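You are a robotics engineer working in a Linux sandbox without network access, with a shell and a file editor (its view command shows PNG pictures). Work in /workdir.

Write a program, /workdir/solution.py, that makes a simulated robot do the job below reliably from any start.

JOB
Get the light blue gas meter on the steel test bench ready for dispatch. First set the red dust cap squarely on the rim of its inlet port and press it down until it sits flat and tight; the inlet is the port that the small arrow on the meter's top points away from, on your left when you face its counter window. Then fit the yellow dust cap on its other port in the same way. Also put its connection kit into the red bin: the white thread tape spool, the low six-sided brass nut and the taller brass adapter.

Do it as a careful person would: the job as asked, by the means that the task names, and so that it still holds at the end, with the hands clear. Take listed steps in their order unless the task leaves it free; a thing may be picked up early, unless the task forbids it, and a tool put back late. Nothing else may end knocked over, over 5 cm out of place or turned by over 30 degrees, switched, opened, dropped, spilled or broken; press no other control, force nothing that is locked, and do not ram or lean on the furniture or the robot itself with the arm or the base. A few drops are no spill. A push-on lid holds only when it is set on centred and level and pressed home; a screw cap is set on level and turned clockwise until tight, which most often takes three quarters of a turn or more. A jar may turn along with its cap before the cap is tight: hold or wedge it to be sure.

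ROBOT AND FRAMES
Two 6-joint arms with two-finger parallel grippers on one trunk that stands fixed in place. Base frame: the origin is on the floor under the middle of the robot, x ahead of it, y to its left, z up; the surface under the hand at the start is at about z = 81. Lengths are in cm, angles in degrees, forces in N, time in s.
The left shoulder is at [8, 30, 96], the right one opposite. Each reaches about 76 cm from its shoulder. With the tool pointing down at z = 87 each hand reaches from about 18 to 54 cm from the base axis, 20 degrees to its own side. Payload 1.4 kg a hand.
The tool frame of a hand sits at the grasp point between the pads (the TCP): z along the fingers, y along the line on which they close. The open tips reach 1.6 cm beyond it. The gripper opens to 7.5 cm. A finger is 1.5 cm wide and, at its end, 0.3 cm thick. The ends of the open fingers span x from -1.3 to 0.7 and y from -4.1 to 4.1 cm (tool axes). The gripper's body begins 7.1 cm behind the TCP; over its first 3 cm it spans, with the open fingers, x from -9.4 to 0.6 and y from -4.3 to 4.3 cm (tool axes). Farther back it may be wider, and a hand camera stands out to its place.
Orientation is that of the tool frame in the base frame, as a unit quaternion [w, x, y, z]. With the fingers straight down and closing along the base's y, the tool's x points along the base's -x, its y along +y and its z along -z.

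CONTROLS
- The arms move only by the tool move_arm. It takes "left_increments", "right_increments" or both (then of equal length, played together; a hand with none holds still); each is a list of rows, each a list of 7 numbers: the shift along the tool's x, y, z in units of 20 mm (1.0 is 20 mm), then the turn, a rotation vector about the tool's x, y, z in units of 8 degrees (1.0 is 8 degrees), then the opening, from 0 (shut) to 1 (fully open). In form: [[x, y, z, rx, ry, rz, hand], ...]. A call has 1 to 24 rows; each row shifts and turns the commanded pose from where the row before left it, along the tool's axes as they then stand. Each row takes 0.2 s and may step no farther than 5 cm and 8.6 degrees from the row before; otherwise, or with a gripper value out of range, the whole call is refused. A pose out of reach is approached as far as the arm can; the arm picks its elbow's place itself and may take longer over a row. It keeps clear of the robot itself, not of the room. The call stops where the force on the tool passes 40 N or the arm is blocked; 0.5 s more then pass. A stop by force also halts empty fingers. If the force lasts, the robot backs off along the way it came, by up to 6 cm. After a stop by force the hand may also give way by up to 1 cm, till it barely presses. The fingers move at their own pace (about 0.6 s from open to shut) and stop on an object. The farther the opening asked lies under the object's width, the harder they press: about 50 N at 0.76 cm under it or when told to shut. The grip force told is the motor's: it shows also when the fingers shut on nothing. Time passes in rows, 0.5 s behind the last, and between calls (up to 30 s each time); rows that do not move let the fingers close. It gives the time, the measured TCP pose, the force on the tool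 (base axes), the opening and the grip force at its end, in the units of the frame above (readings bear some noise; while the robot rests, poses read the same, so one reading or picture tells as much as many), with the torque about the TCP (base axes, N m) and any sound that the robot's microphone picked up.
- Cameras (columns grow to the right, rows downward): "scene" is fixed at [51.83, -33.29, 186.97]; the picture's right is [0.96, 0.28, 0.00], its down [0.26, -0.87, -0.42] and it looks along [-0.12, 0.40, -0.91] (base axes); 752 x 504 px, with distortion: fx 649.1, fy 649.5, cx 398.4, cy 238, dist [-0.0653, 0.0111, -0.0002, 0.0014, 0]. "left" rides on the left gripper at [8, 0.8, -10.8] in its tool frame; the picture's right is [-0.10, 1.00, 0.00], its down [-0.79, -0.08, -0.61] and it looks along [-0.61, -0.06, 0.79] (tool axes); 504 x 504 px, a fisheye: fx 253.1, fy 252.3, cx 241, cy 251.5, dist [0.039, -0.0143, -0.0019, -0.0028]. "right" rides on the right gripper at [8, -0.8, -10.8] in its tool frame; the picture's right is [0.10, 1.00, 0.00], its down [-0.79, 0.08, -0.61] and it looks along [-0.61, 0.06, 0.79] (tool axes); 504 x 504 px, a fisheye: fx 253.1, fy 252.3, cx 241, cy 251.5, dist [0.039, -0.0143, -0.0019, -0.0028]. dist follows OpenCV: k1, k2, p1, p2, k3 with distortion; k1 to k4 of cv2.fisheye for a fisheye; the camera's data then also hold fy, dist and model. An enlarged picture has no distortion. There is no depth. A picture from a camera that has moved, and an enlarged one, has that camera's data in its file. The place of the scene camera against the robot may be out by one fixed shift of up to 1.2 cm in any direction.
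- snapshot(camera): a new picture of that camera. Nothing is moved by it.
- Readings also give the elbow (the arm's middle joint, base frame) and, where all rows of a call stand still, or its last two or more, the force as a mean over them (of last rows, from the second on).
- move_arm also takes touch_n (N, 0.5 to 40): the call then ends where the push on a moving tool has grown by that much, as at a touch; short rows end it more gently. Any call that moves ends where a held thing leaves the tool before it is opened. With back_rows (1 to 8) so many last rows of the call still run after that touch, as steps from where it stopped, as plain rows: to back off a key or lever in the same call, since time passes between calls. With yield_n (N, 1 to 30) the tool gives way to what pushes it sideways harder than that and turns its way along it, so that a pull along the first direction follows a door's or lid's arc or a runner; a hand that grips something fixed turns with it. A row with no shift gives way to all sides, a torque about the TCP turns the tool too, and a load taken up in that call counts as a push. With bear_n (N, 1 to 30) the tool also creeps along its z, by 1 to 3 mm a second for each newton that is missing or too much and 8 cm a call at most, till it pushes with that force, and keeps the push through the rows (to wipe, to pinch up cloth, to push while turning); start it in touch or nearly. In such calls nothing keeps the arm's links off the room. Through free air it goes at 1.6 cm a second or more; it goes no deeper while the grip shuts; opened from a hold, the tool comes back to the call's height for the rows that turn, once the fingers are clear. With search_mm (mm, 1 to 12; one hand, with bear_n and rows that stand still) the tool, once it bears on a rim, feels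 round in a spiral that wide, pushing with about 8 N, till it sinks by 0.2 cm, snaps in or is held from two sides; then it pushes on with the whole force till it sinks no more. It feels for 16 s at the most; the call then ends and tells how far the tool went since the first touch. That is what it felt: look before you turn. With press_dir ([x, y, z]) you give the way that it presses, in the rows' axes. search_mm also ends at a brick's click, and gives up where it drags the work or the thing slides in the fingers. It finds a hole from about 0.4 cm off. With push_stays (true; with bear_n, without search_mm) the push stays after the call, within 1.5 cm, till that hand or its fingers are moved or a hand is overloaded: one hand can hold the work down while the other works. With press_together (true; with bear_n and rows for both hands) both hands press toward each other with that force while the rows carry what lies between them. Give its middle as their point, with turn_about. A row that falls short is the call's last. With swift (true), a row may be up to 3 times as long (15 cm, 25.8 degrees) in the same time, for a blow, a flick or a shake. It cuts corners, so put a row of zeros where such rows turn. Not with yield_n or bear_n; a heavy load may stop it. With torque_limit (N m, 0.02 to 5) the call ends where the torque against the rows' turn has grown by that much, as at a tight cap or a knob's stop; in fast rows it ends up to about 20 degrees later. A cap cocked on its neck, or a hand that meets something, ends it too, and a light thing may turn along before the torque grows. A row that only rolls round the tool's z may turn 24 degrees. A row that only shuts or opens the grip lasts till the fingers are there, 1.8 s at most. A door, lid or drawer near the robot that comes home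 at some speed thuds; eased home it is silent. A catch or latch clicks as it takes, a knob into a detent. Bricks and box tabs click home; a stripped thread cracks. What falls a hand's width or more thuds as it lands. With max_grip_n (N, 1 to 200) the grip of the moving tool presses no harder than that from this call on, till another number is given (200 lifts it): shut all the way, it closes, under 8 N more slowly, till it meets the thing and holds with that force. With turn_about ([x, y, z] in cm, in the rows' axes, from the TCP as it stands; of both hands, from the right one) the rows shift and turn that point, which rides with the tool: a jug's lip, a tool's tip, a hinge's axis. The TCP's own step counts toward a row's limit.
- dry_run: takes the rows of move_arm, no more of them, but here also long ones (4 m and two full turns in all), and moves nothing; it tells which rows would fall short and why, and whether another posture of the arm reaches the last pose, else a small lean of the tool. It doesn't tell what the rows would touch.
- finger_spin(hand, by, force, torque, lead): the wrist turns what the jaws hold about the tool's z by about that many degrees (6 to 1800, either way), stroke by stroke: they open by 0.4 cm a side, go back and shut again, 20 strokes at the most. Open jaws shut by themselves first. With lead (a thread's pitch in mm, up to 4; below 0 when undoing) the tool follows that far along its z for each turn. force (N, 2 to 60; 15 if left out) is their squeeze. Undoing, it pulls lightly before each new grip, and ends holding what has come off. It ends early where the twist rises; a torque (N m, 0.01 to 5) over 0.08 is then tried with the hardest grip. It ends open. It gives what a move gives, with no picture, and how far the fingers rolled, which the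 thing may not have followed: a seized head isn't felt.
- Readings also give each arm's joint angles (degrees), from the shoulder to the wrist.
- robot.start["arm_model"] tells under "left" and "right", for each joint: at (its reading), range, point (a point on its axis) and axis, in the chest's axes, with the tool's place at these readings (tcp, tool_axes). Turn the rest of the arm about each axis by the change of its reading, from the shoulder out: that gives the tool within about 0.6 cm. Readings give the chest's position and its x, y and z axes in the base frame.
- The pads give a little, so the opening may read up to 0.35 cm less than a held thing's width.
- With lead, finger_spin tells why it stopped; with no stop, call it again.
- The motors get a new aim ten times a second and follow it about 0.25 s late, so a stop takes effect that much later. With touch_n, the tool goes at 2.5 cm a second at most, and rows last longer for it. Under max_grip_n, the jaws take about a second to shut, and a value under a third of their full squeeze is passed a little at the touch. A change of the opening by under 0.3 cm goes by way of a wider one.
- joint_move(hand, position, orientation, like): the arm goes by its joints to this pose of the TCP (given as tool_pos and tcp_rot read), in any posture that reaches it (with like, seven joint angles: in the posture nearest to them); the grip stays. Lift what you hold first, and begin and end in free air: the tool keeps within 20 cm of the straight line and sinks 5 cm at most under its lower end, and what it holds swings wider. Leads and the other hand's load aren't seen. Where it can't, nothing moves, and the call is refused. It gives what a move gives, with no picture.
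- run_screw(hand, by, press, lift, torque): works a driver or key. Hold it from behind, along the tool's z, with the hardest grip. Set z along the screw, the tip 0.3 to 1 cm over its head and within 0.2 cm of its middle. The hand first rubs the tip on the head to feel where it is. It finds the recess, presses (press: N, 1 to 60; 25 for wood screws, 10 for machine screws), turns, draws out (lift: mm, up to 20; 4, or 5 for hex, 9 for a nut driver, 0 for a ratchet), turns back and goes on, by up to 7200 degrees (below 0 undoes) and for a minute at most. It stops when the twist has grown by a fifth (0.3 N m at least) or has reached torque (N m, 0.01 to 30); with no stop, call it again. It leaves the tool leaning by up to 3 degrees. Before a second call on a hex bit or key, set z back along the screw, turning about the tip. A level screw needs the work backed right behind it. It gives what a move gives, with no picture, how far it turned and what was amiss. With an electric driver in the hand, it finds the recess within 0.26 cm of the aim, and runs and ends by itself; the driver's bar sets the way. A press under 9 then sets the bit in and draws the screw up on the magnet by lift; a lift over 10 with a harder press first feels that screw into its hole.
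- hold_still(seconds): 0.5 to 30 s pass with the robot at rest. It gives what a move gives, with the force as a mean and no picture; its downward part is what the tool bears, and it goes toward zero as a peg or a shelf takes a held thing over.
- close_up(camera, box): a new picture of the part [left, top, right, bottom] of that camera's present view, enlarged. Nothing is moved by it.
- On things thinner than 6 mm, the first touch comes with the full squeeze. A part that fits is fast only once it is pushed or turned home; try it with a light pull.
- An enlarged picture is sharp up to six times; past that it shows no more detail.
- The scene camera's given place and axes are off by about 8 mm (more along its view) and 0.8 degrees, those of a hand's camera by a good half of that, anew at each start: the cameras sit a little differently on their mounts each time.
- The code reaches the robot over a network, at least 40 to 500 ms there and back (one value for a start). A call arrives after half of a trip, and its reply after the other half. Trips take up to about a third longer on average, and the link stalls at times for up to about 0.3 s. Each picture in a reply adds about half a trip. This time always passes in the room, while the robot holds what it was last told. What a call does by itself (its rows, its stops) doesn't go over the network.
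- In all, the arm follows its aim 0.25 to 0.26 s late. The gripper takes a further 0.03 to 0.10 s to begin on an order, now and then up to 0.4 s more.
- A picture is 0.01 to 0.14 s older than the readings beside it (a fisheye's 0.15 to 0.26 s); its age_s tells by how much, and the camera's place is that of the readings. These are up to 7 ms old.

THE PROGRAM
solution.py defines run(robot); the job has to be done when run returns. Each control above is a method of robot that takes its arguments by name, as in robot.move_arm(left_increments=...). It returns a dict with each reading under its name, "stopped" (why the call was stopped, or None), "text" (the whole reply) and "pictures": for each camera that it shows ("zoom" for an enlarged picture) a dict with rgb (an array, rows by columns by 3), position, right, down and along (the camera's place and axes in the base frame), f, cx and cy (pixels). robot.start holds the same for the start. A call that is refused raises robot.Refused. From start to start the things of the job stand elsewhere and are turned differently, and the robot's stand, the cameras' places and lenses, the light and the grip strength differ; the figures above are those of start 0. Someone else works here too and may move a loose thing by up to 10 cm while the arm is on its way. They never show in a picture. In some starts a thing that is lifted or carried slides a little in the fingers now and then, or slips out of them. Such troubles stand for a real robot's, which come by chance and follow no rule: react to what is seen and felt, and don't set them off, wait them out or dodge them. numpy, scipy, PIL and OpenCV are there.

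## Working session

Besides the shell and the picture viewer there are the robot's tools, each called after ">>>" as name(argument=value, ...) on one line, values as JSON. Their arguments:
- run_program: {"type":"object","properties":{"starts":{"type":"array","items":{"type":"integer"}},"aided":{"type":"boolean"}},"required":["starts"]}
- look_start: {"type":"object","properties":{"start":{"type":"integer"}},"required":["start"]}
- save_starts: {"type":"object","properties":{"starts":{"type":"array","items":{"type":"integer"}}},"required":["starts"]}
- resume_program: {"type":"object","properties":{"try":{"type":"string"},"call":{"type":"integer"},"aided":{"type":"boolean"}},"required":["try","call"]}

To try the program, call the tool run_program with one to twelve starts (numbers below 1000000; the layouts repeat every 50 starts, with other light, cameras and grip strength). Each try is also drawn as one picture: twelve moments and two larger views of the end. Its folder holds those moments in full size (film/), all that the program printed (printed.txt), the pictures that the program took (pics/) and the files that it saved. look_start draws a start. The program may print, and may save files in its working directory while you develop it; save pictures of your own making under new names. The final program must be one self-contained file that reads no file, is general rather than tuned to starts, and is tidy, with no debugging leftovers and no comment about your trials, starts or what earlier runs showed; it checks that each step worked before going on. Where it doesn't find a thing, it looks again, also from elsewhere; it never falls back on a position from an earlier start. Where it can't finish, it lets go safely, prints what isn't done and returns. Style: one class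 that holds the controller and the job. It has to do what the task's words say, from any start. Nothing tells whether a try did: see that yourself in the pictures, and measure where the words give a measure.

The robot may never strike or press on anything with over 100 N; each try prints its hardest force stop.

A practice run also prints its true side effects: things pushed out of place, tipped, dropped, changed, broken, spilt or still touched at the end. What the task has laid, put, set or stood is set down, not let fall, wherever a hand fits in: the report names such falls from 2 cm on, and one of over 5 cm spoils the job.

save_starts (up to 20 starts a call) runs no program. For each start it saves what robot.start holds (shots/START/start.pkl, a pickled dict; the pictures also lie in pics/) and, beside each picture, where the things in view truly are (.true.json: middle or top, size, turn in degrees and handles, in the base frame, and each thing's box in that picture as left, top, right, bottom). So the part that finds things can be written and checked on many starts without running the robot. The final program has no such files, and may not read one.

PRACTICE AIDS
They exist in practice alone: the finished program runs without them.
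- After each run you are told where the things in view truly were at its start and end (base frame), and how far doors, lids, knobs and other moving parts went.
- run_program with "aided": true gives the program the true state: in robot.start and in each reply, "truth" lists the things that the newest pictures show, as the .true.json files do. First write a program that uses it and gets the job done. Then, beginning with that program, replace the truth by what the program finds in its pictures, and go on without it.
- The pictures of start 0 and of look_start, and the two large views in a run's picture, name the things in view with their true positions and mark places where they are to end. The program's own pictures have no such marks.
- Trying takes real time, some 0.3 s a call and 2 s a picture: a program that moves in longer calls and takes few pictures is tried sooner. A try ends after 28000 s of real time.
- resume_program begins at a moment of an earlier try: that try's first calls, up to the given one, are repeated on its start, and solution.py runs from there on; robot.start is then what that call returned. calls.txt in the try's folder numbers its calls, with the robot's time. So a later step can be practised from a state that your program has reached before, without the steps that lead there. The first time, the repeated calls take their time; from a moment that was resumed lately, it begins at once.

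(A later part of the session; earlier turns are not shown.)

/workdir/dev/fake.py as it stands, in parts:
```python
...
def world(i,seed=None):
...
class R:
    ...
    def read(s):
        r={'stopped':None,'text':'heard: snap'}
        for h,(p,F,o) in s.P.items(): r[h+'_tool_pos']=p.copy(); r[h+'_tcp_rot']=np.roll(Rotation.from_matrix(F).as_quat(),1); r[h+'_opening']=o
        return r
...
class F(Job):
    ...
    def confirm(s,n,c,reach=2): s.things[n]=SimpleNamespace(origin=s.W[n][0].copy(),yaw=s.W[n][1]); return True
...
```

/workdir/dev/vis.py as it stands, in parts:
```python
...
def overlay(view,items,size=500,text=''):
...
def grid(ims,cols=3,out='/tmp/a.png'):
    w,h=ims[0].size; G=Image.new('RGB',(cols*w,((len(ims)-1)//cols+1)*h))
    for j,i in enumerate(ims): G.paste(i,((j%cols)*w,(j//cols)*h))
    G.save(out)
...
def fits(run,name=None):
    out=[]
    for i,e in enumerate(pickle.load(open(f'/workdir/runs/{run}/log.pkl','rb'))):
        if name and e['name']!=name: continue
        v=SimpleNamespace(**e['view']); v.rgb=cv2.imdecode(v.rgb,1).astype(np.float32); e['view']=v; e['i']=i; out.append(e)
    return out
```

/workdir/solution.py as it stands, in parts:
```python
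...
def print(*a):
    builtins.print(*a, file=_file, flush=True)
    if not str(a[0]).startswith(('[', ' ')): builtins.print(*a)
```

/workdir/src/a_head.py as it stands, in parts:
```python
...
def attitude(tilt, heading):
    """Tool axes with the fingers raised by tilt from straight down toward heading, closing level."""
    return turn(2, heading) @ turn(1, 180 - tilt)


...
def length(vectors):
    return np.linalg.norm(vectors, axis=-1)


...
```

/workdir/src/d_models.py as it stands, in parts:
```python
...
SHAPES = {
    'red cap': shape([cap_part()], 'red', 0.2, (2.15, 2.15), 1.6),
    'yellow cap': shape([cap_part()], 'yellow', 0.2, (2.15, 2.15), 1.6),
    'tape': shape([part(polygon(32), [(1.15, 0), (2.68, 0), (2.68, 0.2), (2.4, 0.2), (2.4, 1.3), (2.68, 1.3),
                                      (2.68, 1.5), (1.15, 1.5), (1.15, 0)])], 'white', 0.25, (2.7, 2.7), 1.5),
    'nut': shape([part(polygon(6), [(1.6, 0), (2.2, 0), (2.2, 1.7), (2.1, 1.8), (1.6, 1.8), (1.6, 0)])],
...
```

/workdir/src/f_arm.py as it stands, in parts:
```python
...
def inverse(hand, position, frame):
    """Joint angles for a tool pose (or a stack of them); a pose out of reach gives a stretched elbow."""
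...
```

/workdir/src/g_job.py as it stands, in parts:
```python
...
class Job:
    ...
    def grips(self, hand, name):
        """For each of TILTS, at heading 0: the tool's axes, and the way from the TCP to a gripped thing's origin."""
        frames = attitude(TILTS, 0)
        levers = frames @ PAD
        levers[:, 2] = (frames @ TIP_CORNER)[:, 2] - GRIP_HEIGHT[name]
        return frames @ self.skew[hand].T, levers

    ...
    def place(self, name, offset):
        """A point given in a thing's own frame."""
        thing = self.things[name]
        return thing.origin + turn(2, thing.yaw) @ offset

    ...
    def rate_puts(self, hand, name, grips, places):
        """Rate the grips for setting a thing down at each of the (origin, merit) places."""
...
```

```bash
cd /workdir; cut -c1-170 runs/016_start2/log.txt | grep -v -e skew -e ' lip' | head -150; cat dev/vis.py
```

```text
[8 9] mount left [-0.11  0.11 -0.23] 8
[16 19] mount right [-0.02  0.04  0.49] 8
[16 19] == survey meter bin red cap yellow cap tape nut adapter
[18 19]   fit#0 meter scene [ 62.4  -2.8 106.5] y1 ln [0. 0.] sup 0.78 err [ 0.2 -1.5  0.9] ty-179 tt0
[18 19]      arrow -0.57
[19 19]   fit#1 bin scene [63.1 21.7 85.9] y-180 ln [ 0. -0.] sup 0.54 err [-0.9 -1.6  4.9] ty0 tt0
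[20 19]   fit#2 red cap scene [ 53.1 -27.4  82.9] y0 ln [0. 0.] sup 0.80 err [ 0.1 -1.4  1.9] ty-90 tt0
[21 19]   fit#3 yellow cap scene [ 51.1 -33.1  83.3] y0 ln [0. 0.] sup 0.66 err [ 0.1 -1.1  2.3] ty-90 tt0
[22 19]   fit#4 tape scene [60.  38.2 81.1] y-0 ln [ 0. -0.] sup 0.21 err [ 8.9 22.7  0.1] ty-147 tt0
[23 19]   fit#5 tape scene [ 51.6 -34.8  81.4] y0 ln [-0. -0.] sup 0.16 err [  0.5 -50.3   0.4] ty-147 tt0
[24 19]   fit#6 tape scene [84.5 44.7 81.7] y0 ln [0. 0.] sup 0.48 err [33.4 29.2  0.7] ty-147 tt0
[25 19]   fit#7 tape scene [ 78.7 -12.7  80.9] y0 ln [0. 0.] sup 0.31 err [ 27.6 -28.2  -0.1] ty-147 tt0
[26 19]   fit#8 tape scene [ 53.6 -28.1  80.8] y0 ln [-0.  0.] sup 0.22 err [  2.5 -43.6  -0.2] ty-147 tt0
[27 19]   fit#9 nut scene [ 51.6 -34.5  81.2] y16 ln [ 0. -0.] sup 0.20 err [ -7.1 -74.4   0.2] ty55 tt0
[28 19]   fit#10 nut scene [51.7 44.3 81. ] y47 ln [0. 0.] sup 0.38 err [-7.   4.4  0. ] ty55 tt0
[29 19]   fit#11 nut scene [59.1 38.1 80.9] y25 ln [-0.  0.] sup 0.67 err [ 0.4 -1.8 -0.1] ty55 tt0
[30 19]   fit#12 adapter scene [ 50.6 -32.9  80.9] y43 ln [ 0. -0.] sup 0.19 err [ -0.8 -78.7  -0.1] ty-44 tt0
[31 19]   fit#13 adapter scene [51.5 44.  82.5] y47 ln [0. 0.] sup 0.86 err [ 0.1 -1.8  1.5] ty-44 tt0
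[32 37] travel l at [ 32.7  32.  104.6] tilt 19 hd 0 op 7.49
[34 37]   fit#14 tape hand [50.2 15.5 80.4] y-0 ln [-2.  0.] sup 0.78 err [-0.9 -0.  -0.6] ty-147 tt0
[35 43] travel l at [23.2 47.  99.3] tilt 2 hd 45 op 7.49
[35 43] == fit_cap red cap inlet
[35 43] == locate meter right
[37 51] travel r at [ 53.9  -6.6 117.6] tilt 62 hd 25 op 7.49
[38 51]   fit#15 meter hand [ 62.7  -2.  103.7] y-180 ln [ 2. -1.] sup 0.77 err [ 0.5 -0.7 -1.9] ty-179 tt0
[38 51]      arrow 0.19
[38 51] == locate red cap
[39 57] travel r at [ 49.2 -27.6  92.1] tilt 27 hd 2 op 7.49
[40 57]   fit#16 yellow cap hand [ 50.6 -32.4  80.8] y-0 ln [ 2. -1.] sup 0.85 err [-0.4 -0.4 -0.2] ty-90 tt0
[41 57]   fit#17 red cap hand [ 52.6 -26.   80.6] y-0 ln [ 0. -2.] sup 0.84 err [-0.4 -0.  -0.4] ty-90 tt0
[42 57] edge 45.067747742565466
[42 57] == fetch_cap right red cap right
[42 57] == pick right red cap
[42 57]   best red cap score 2.00 [ 52.67 -26.11  82.53] [0. 0. 1.]
[43 65] travel r at [ 52.7 -26.4  88.9] tilt 10 hd 34 op 6.9
[44 65]   fit#19 red cap hand [ 52.8 -25.6  81. ] y0 ln [-2. -1.] sup 0.85 err [-0.2  0.4  0. ] ty-90 tt0
[44 65]   best red cap score 1.99 [ 52.67 -25.88  82.9 ] [0. 0. 1.]
[45 67]   creep 1 r at [ 52.7 -25.8  86. ] tilt 10 hd 35 op 6.9 miss [0.05 0.03 0.12] lead [ 0.2  0.5  0.8 -0.5 -0.6 -0.3]
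[46 69]   creep 1 r at [ 52.6 -25.9  82.9] tilt 10 hd 35 op 6.9 miss [-0.08 -0.03  0.04] lead [-0.   1.  -0.1  0.  -0.2  0.2]
[47 70] fingers r at [ 52.6 -25.8  82.8] tilt 10 hd 35 op 4.17
[48 72]   creep 1 r at [ 52.5 -25.9  88.3] tilt 10 hd 35 op 4.17 miss [-0.1  -0.05 -0.54] lead [-0.  -1.3 -0.1 -0.  -0.1  0.2]
[48 72]   best bench score 2.12 [ 49.79 -39.95  82.43] [0. 0. 1.]
[49 75] travel r at [ 50.1 -39.8  91.7] tilt 11 hd -1 op 4.17
[49 75] == put right
[50 76]   creep 1 r at [ 49.6 -39.9  91.5] tilt 10 hd -2 op 4.17 miss [-0.19  0.04  0.06] lead [-0.2  0.4  0.1 -0.1  0.4  0.3]
[51 78]   creep 1 r at [ 49.8 -40.   85.6] tilt 10 hd -2 op 4.17 miss [ 0.05 -0.04  0.12] lead [-0.1  0.3  0.9 -0.6  0.5  0.4]
[54 81]   creep 3 r at [ 49.8 -40.   82.8] tilt 11 hd -2 op 4.17 miss [-0.02 -0.02  0.68] lead [-0.1  2.8  1.1 -2.4  0.5 -0.3]
[55 83] fingers r at [ 49.9 -40.1  82.5] tilt 11 hd -2 op 5.06
[56 86]   creep 1 r at [ 49.8 -40.   92.1] tilt 10 hd -2 op 5.07 miss [ 0.04 -0.08 -0.34] lead [-0.1 -1.2  0.1  0.1 -0.5 -0.3]
[56 86] == locate red cap right
[57 91] travel r at [ 45.8 -38.5  92.5] tilt 25 hd -13 op 5.07
[58 91]   fit#20 yellow cap hand [ 50.5 -31.8  80.8] y0 ln [1. 0.] sup 0.85 err [-0.5  0.2 -0.2] ty-90 tt0
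[59 91]   fit#21 red cap hand [ 49.8 -39.7  80.8] y0 ln [1. 0.] sup 0.89 err [-0.3  0.4 -0.2] ty-127 tt0
[59 91] == pick right red cap
[59 91]   best red cap score 1.53 [ 49.09 -39.94  81.75] [0. 0. 1.]
[61 99] travel r at [ 49.4 -39.9  91.2] tilt 85 hd 25 op 6.82
[62 99]   fit#22 red cap hand [ 51.2 -39.5  79.8] y0 ln [-2.  0.] sup 0.41 err [ 1.1  0.6 -1.2] ty-127 tt0
red cap: the red cap is no longer where it was
[62 99] == get_clear
[63 102] fingers r at [ 49.3 -40.   91.2] tilt 85 hd 25 op 7.47
[64 104]   creep 1 r at [ 49.2 -39.9  97. ] tilt 85 hd 25 op 7.47 miss [-0.06  0.09 -0.17] lead [-0.3 -0.4 -0.6  0.2 -0.5 -0. ]
[64 104] == fit_cap red cap inlet
[64 104] == locate meter right
[66 115] travel r at [ 54.6  -5.2 116.9] tilt 62 hd 27 op 7.47
[67 115]   fit#23 meter hand [ 62.8  -1.1 104.4] y-178 ln [ 0. -0.] sup 0.79 err [ 0.6  0.2 -1.2] ty-179 tt0
[67 115]      arrow 0.27
[67 115] == locate red cap
[69 123] travel r at [ 45.6 -37.8  91.3] tilt 25 hd -12 op 7.47
[70 123]   fit#24 yellow cap hand [ 50.5 -31.9  80.8] y-0 ln [-0.  0.] sup 0.86 err [-0.5  0.1 -0.2] ty-90 tt0
[71 123]   fit#25 red cap hand [ 49.8 -39.9  80.7] y0 ln [0. 0.] sup 0.89 err [-0.3  0.2 -0.3] ty-127 tt0
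[71 123] == fetch_cap right red cap right
[71 123] == pick right red cap
[71 123]   best red cap score 1.82 [ 49.05 -40.11  81.73] [0. 0. 1.]
[73 131] travel r at [ 49.2 -40.2  90.5] tilt 82 hd 20 op 6.87
[74 131]   fit#26 red cap hand [ 51.1 -39.6  79.6] y0 ln [-2. -1.] sup 0.91 err [ 1.   0.5 -1.4] ty-127 tt0
[74 131]   best red cap score 1.66 [ 50.55 -40.12  80.68] [0. 0. 1.]
[75 134] travel r at [ 50.4 -40.3  89.2] tilt 82 hd 15 op 6.87
[76 134]   fit#27 red cap hand [ 51.4 -39.8  79.6] y-0 ln [ 0. -0.] sup 0.89 err [ 1.3  0.3 -1.4] ty-127 tt0
[76 134]   best red cap score 1.63 [ 50.63 -39.98  80.62] [0. 0. 1.]
[77 137]   creep 1 r at [ 50.6 -39.9  83.5] tilt 82 hd 15 op 6.87 miss [ 0.02  0.08 -0.08] lead [ 0.3  0.3 -0.3 -0.4  0.5 -0. ]
[79 140]   creep 2 r at [ 50.7 -40.   80.7] tilt 83 hd 15 op 6.87 miss [ 0.03 -0.05  0.04] lead [ 0.2 -0.4  0.3 -0.3 -0.   0.1]
[80 142] fingers r at [ 50.7 -40.   80.7] tilt 83 hd 15 op 4.17
[81 144]   creep 1 r at [ 50.7 -39.9  86.6] tilt 83 hd 15 op 4.17 miss [ 0.    0.07 -0.04] lead [-0.  -0.5  0.3  0.4 -0.1  0. ]
[81 144] == seat right inlet
[81 144] == locate meter right
[83 155] travel r at [ 54.8  -5.2 114.6] tilt 61 hd 27 op 4.17
[84 155]   fit#28 meter hand [ 63.   -1.  104.4] y-177 ln [1. 1.] sup 0.74 err [ 0.8  0.3 -1.1] ty-179 tt0
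[84 155]      arrow 0.22
[85 155]   fit#29 red cap hand [ 55.   -4.9 113.4] y24 ln [  9. -18.] sup 0.82 err [ 0.3 -0.2 -0. ] ty-113 tt21
[85 155]   grip [1.   0.17 0.98] [-0.98 -0.01 -0.2 ]
[85 155]   best inlet score 0.87 [ 68.87  -1.12 109.47] [-0.46 -0.39  1.  ]
[86 161] travel r at [ 67.5  -2.  112.2] tilt 81 hd 43 op 4.17
[87 161]   fit#30 port hand [ 69.8  -0.8 104.3] y-176 ln [ 0. -0.] sup 0.69 err [ 1.1  0.4 -1.3] ty-179 tt0
[89 164]   creep 2 r at [ 68.6  -2.1 111.5] tilt 82 hd 43 op 4.17 miss [0.07 0.   0.15] lead [-0.2  1.  -1.3  0.3 -0.5 -0.3]
[90 164]   fit#31 red cap hand [ 69.1  -1.4 110.4] y40 ln [0. 0.] sup 0.81 err [ 1.4  0.4 -1.1] ty-99 tt0
[90 164]   grip [0.95 0.17 1.03] [-0.98 -0.01 -0.19]
[91 164]   fit#32 port hand [ 69.9  -0.8 104.4] y-176 ln [-0.  0.] sup 0.67 err [ 1.1  0.3 -1.2] ty-179 tt0
[96 171]   creep 5 r at [ 69.4  -1.5 109.2] tilt 81 hd 44 op 4.17 miss [ 0.01  0.   -0.01] lead [ 0.1 -1.   1.5 -1.2 -0.3  0.3]
[99 174]   creep 3 r at [ 69.4  -1.4 108.7] tilt 83 hd 43 op 4.17 miss [0.08 0.05 0.5 ] lead [ 0.  -0.   1.4  1.4  0.3 -0.1]
[102 176]   creep 3 r at [ 69.3  -1.6 108.8] tilt 83 hd 43 op 4.17 miss [ 0.08 -0.03  0.53] lead [ 0.1  0.2  0.8  3.2 -0.1 -0.3]
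[105 179]   creep 3 r at [ 69.1  -1.6 108.7] tilt 83 hd 43 op 4.17 miss [0.08 0.1  0.5 ] lead [ 0.   0.3  0.8  2.8  0.1 -0.3]
[106 180]   creep 1 r at [ 68.8  -1.7 109.4] tilt 81 hd 43 op 4.17 miss [-0.34 -0.11 -0.88] lead [-0.   0.2  0.1 -0.2  0.1 -0.1]
[111 185]   creep 5 r at [ 68.7  -2.  111.5] tilt 82 hd 44 op 4.17 miss [-0.03  0.03  0.08] lead [-0.1 -1.2  0.3 -0.2 -0.2 -0. ]
[112 185]   fit#33 red cap hand [ 69.1  -1.3 110.4] y40 ln [-0. -0.] sup 0.77 err [ 1.4  0.4 -1.1] ty-99 tt1
[112 185]   grip [0.96 0.18 1.02] [-0.98 -0.01 -0.19]
[113 185]   fit#34 port hand [ 69.8  -0.8 104.4] y-176 ln [-0.  0.] sup 0.69 err [ 1.1  0.4 -1.1] ty-179 tt0
[121 195]   creep 8 r at [ 69.5  -1.3 109.3] tilt 81 hd 43 op 4.17 miss [ 0.01  0.04 -0.03] lead [ 0.2 -1.   2.9 -1.9  0.6 -0.1]
[124 198]   creep 3 r at [ 69.6  -1.3 108.8] tilt 83 hd 43 op 4.17 miss [ 0.06 -0.04  0.5 ] lead [ 0.2 -0.5  1.5  1.9 -0.2  0.3]
[127 201]   creep 3 r at [ 69.4  -1.5 108.8] tilt 82 hd 43 op 4.17 miss [ 0.04 -0.05  0.47] lead [ 0.1  0.5  1.   2.3 -0.6 -0.3]
[130 203]   creep 3 r at [ 69.3  -1.5 108.2] tilt 82 hd 44 op 4.17 miss [ 0.1   0.05 -0.1 ] lead [-0.  -1.2  1.4  1.7  0.2 -0.3]
[131 204]   creep 1 r at [ 69.4  -1.5 107.8] tilt 83 hd 44 op 4.17 miss [0.05 0.01 0.07] lead [-0.1 -0.7 -0.   1.5  0.1 -0.2]
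[132 206] fingers r at [ 69.2  -1.5 107.4] tilt 82 hd 44 op 5.58
[133 208]   creep 1 r at [ 68.1  -2.6 111.9] tilt 81 hd 44 op 5.58 miss [ 0.01 -0.04 -0.57] lead [-0.1 -1.1 -0.3 -0.1 -0.2 -0.2]
[133 208] == press right red cap inlet
[133 208]   best red cap score 1.08 [ 68.86  -1.86 109.16] [-0.45 -0.4   1.  ]
[134 209] travel r at [ 67.4  -3.3 112.3] tilt 80 hd 45 op 0.83
[135 209]   fit#35 red cap hand [ 69.6  -0.8 106.6] y0 ln [-0. -0.] sup 0.91 err [ 1.   0.3 -1.2] ty-110 tt0
[135 209]   best red cap score 1.10 [ 68.6   -1.89 109.11] [-0.45 -0.4   1.  ]
[141 216]   creep 6 r at [ 68.6  -1.9 109.4] tilt 79 hd 45 op 0.83 miss [ 0.02 -0.   -0.08] lead [ 0.4 -1.4  1.4 -1.4  0.5 -0.1]
[143 218]   creep 2 r at [ 68.8  -1.9 109. ] tilt 81 hd 45 op 0.83 miss [0.23 0.01 0.15] lead [0.3 0.4 0.3 1.1 0.2 0.2]
      heard: snap
[145 225]   creep 1 r at [ 67.2  -3.3 110.8] tilt 79 hd 45 op 0.83 miss [ 0.02 -0.05 -1.97] lead [-0.2 -1.6  0.8 -0.5 -0.4 -0.2]
[145 225] == fit_cap yellow cap outlet
[145 225] == locate meter right
[146 228] travel r at [ 55.6  -5.2 115.4] tilt 62 hd 27 op 0.83
[147 228]   fit#36 meter hand [ 62.8  -1.  104.3] y-177 ln [1. 0.] sup 0.73 err [ 0.6  0.3 -1.3] ty-179 tt0
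[147 228]      arrow 0.38
[147 228] == locate yellow cap
[148 235] travel r at [ 46.  -31.6  91.3] tilt 25 hd -2 op 0.83
[149 235]   fit#37 yellow cap hand [ 50.6 -31.7  80.8] y-0 ln [-0.  0.] sup 0.86 err [-0.4  0.3 -0.2] ty-90 tt0
[149 235] == fetch_cap right yellow cap right
[149 235] == pick right yellow cap
[149 235]   best yellow cap score 1.99 [ 49.89 -31.76  82.4 ] [0. 0. 1.]
[150 240] travel r at [ 49.8 -31.8  88.1] tilt 54 hd 0 op 6.89
[151 240]   fit#38 yellow cap hand [ 51.1 -32.   80. ] y0 ln [1. 0.] sup 0.81 err [ 0.1  0.  -1. ] ty-90 tt0
[151 240]   best yellow cap score 1.99 [ 50.37 -31.92  81.61] [0. 0. 1.]
[152 242]   creep 1 r at [ 50.3 -32.   84.6] tilt 55 hd -0 op 6.89 miss [-0.07 -0.11  0.01] lead [-0.   0.6  0.2 -0.5  0.2 -0.1]
[155 245]   creep 3 r at [ 50.3 -31.9  81.6] tilt 55 hd 0 op 6.89 miss [-0.04  0.05  0.02] lead [ 0.2  0.9 -0.6 -0.9  0.3  0.4]
[156 247] fingers r at [ 50.5 -31.9  81.7] tilt 55 hd 0 op 4.18
[157 249]   creep 1 r at [ 50.4 -31.9  87.6] tilt 55 hd 0 op 4.18 miss [-0.17  0.02 -0.18] lead [ 0.2 -0.4 -0.7  0.3  0.3  0.3]
[157 249] == seat right outlet
[157 249] == locate meter right
[159 258] travel r at [ 54.4  -5.2 116. ] tilt 62 hd 27 op 4.18
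[160 258]   fit#39 meter hand [ 62.8  -0.9 104.2] y-177 ln [ 1. -0.] sup 0.80 err [ 0.6  0.4 -1.3] ty-179 tt0
[160 258]      arrow 0.25
[161 258]   fit#40 yellow cap hand [ 55.3  -4.5 114.2] y25 ln [-3.  5.] sup 0.68 err [ 0.5 -0.  -0.9] ty-63 tt7
[161 258]   grip [1.04 0.22 1.87] [-0.81 -0.04 -0.59]
[161 258]   best outlet score 1.99 [ 55.64  -1.82 110.14] [-0.52 -0.3   1.  ]
[162 262] travel r at [ 54.4  -2.9 113. ] tilt 57 hd 32 op 4.18
[163 262]   fit#41 port hand [ 56.1  -1.4 104.5] y-177 ln [ 0. -1.] sup 0.77 err [ 0.3  0.  -1.1] ty-179 tt0
import sys,pickle,json,glob
import numpy as np
exec(''.join(open(f).read() for f in sorted(glob.glob('/workdir/src/[a-f]_*.py'))))
np.set_printoptions(suppress=True,linewidth=200,precision=2)
from PIL import Image, ImageDraw
def overlay(view,items,size=500,text=''):
    k=size/view.rgb.shape[0]
    im=Image.fromarray(np.clip(view.rgb,0,255).astype(np.uint8)).resize((int(view.rgb.shape[1]*k),size),Image.BICUBIC); d=ImageDraw.Draw(im)
    for sh,o,a in items:
        _,px,n,c=drawn(view,sh,o,a)
        for (u,v),ci in zip((px+0.5)*k-0.5,c): d.ellipse([u-1,v-1,u+1,v+1],fill=(0,255,0) if ci else (0,255,255))
    if view.eye[2]<150: im=im.rotate(180)
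    w=(im.size[0]-size)//2; im=im.crop((w,0,w+size,size)); ImageDraw.Draw(im).text((3,3),text,fill=(255,0,255))
    return im
def grid(ims,cols=3,out='/tmp/a.png'):
    w,h=ims[0].size; G=Image.new('RGB',(cols*w,((len(ims)-1)//cols+1)*h))
    for j,i in enumerate(ims): G.paste(i,((j%cols)*w,(j//cols)*h))
    G.save(out)
def things(r):
    t=r.get('truth',[]); return t['things'] if isinstance(t,dict) else t
def load(run): return dict(pickle.load(open(f'/workdir/runs/{run}/log.pkl','rb')))
def pic(r): return make_view(list(r['pictures'].values())[0])
def sharp_score(v,sh,o,a,blur):
    key=('s',blur)
    if getattr(v,'key',None)!=key: v.sl=slopes(v,sh.colour,blur); v.key=key
    _,px,n,c=drawn(v,sh,o,a)
    pl,ri=edge_strength(sample(v.sl[0],px[:,None]),sample(v.sl[1],px[:,None]),n[:,:1,None],n[:,1:,None])
    return float(np.mean(pl[:,0]+c*ri[:,0]))
def tune(make,x0,cases,steps=(0.2,0.1,0.05,0.025),fixed=()):
    """cases: [view, origin, axes]"""
    x=np.array(x0,float)
    for st in steps:
        for rep in range(2):
            sh=make(x)
            for c in cases: f=refine(c[0],sh,c[1],c[2],4); c[1],c[2]=f.origin,f.axes
            def sc(x):
                sh=make(x); return np.mean([sharp_score(c[0],sh,c[1],c[2],round(max(1,0.6*st*c[0].focal[0]/length(c[1]-c[0].eye)),1)) for c in cases])
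            best=sc(x)
            for i in range(len(x)):
                if i in fixed: continue
                for d in (st,-st):
                    while True:
                        y=x.copy(); y[i]+=d; s=sc(y)
                        if s>best+1e-4: x,best=y,s
                        else: break
        print(st,x,round(best,3),flush=True)
    return x
from types import SimpleNamespace
def fits(run,name=None):
    out=[]
    for i,e in enumerate(pickle.load(open(f'/workdir/runs/{run}/log.pkl','rb'))):
        if name and e['name']!=name: continue
        v=SimpleNamespace(**e['view']); v.rgb=cv2.imdecode(v.rgb,1).astype(np.float32); e['view']=v; e['i']=i; out.append(e)
    return out
```

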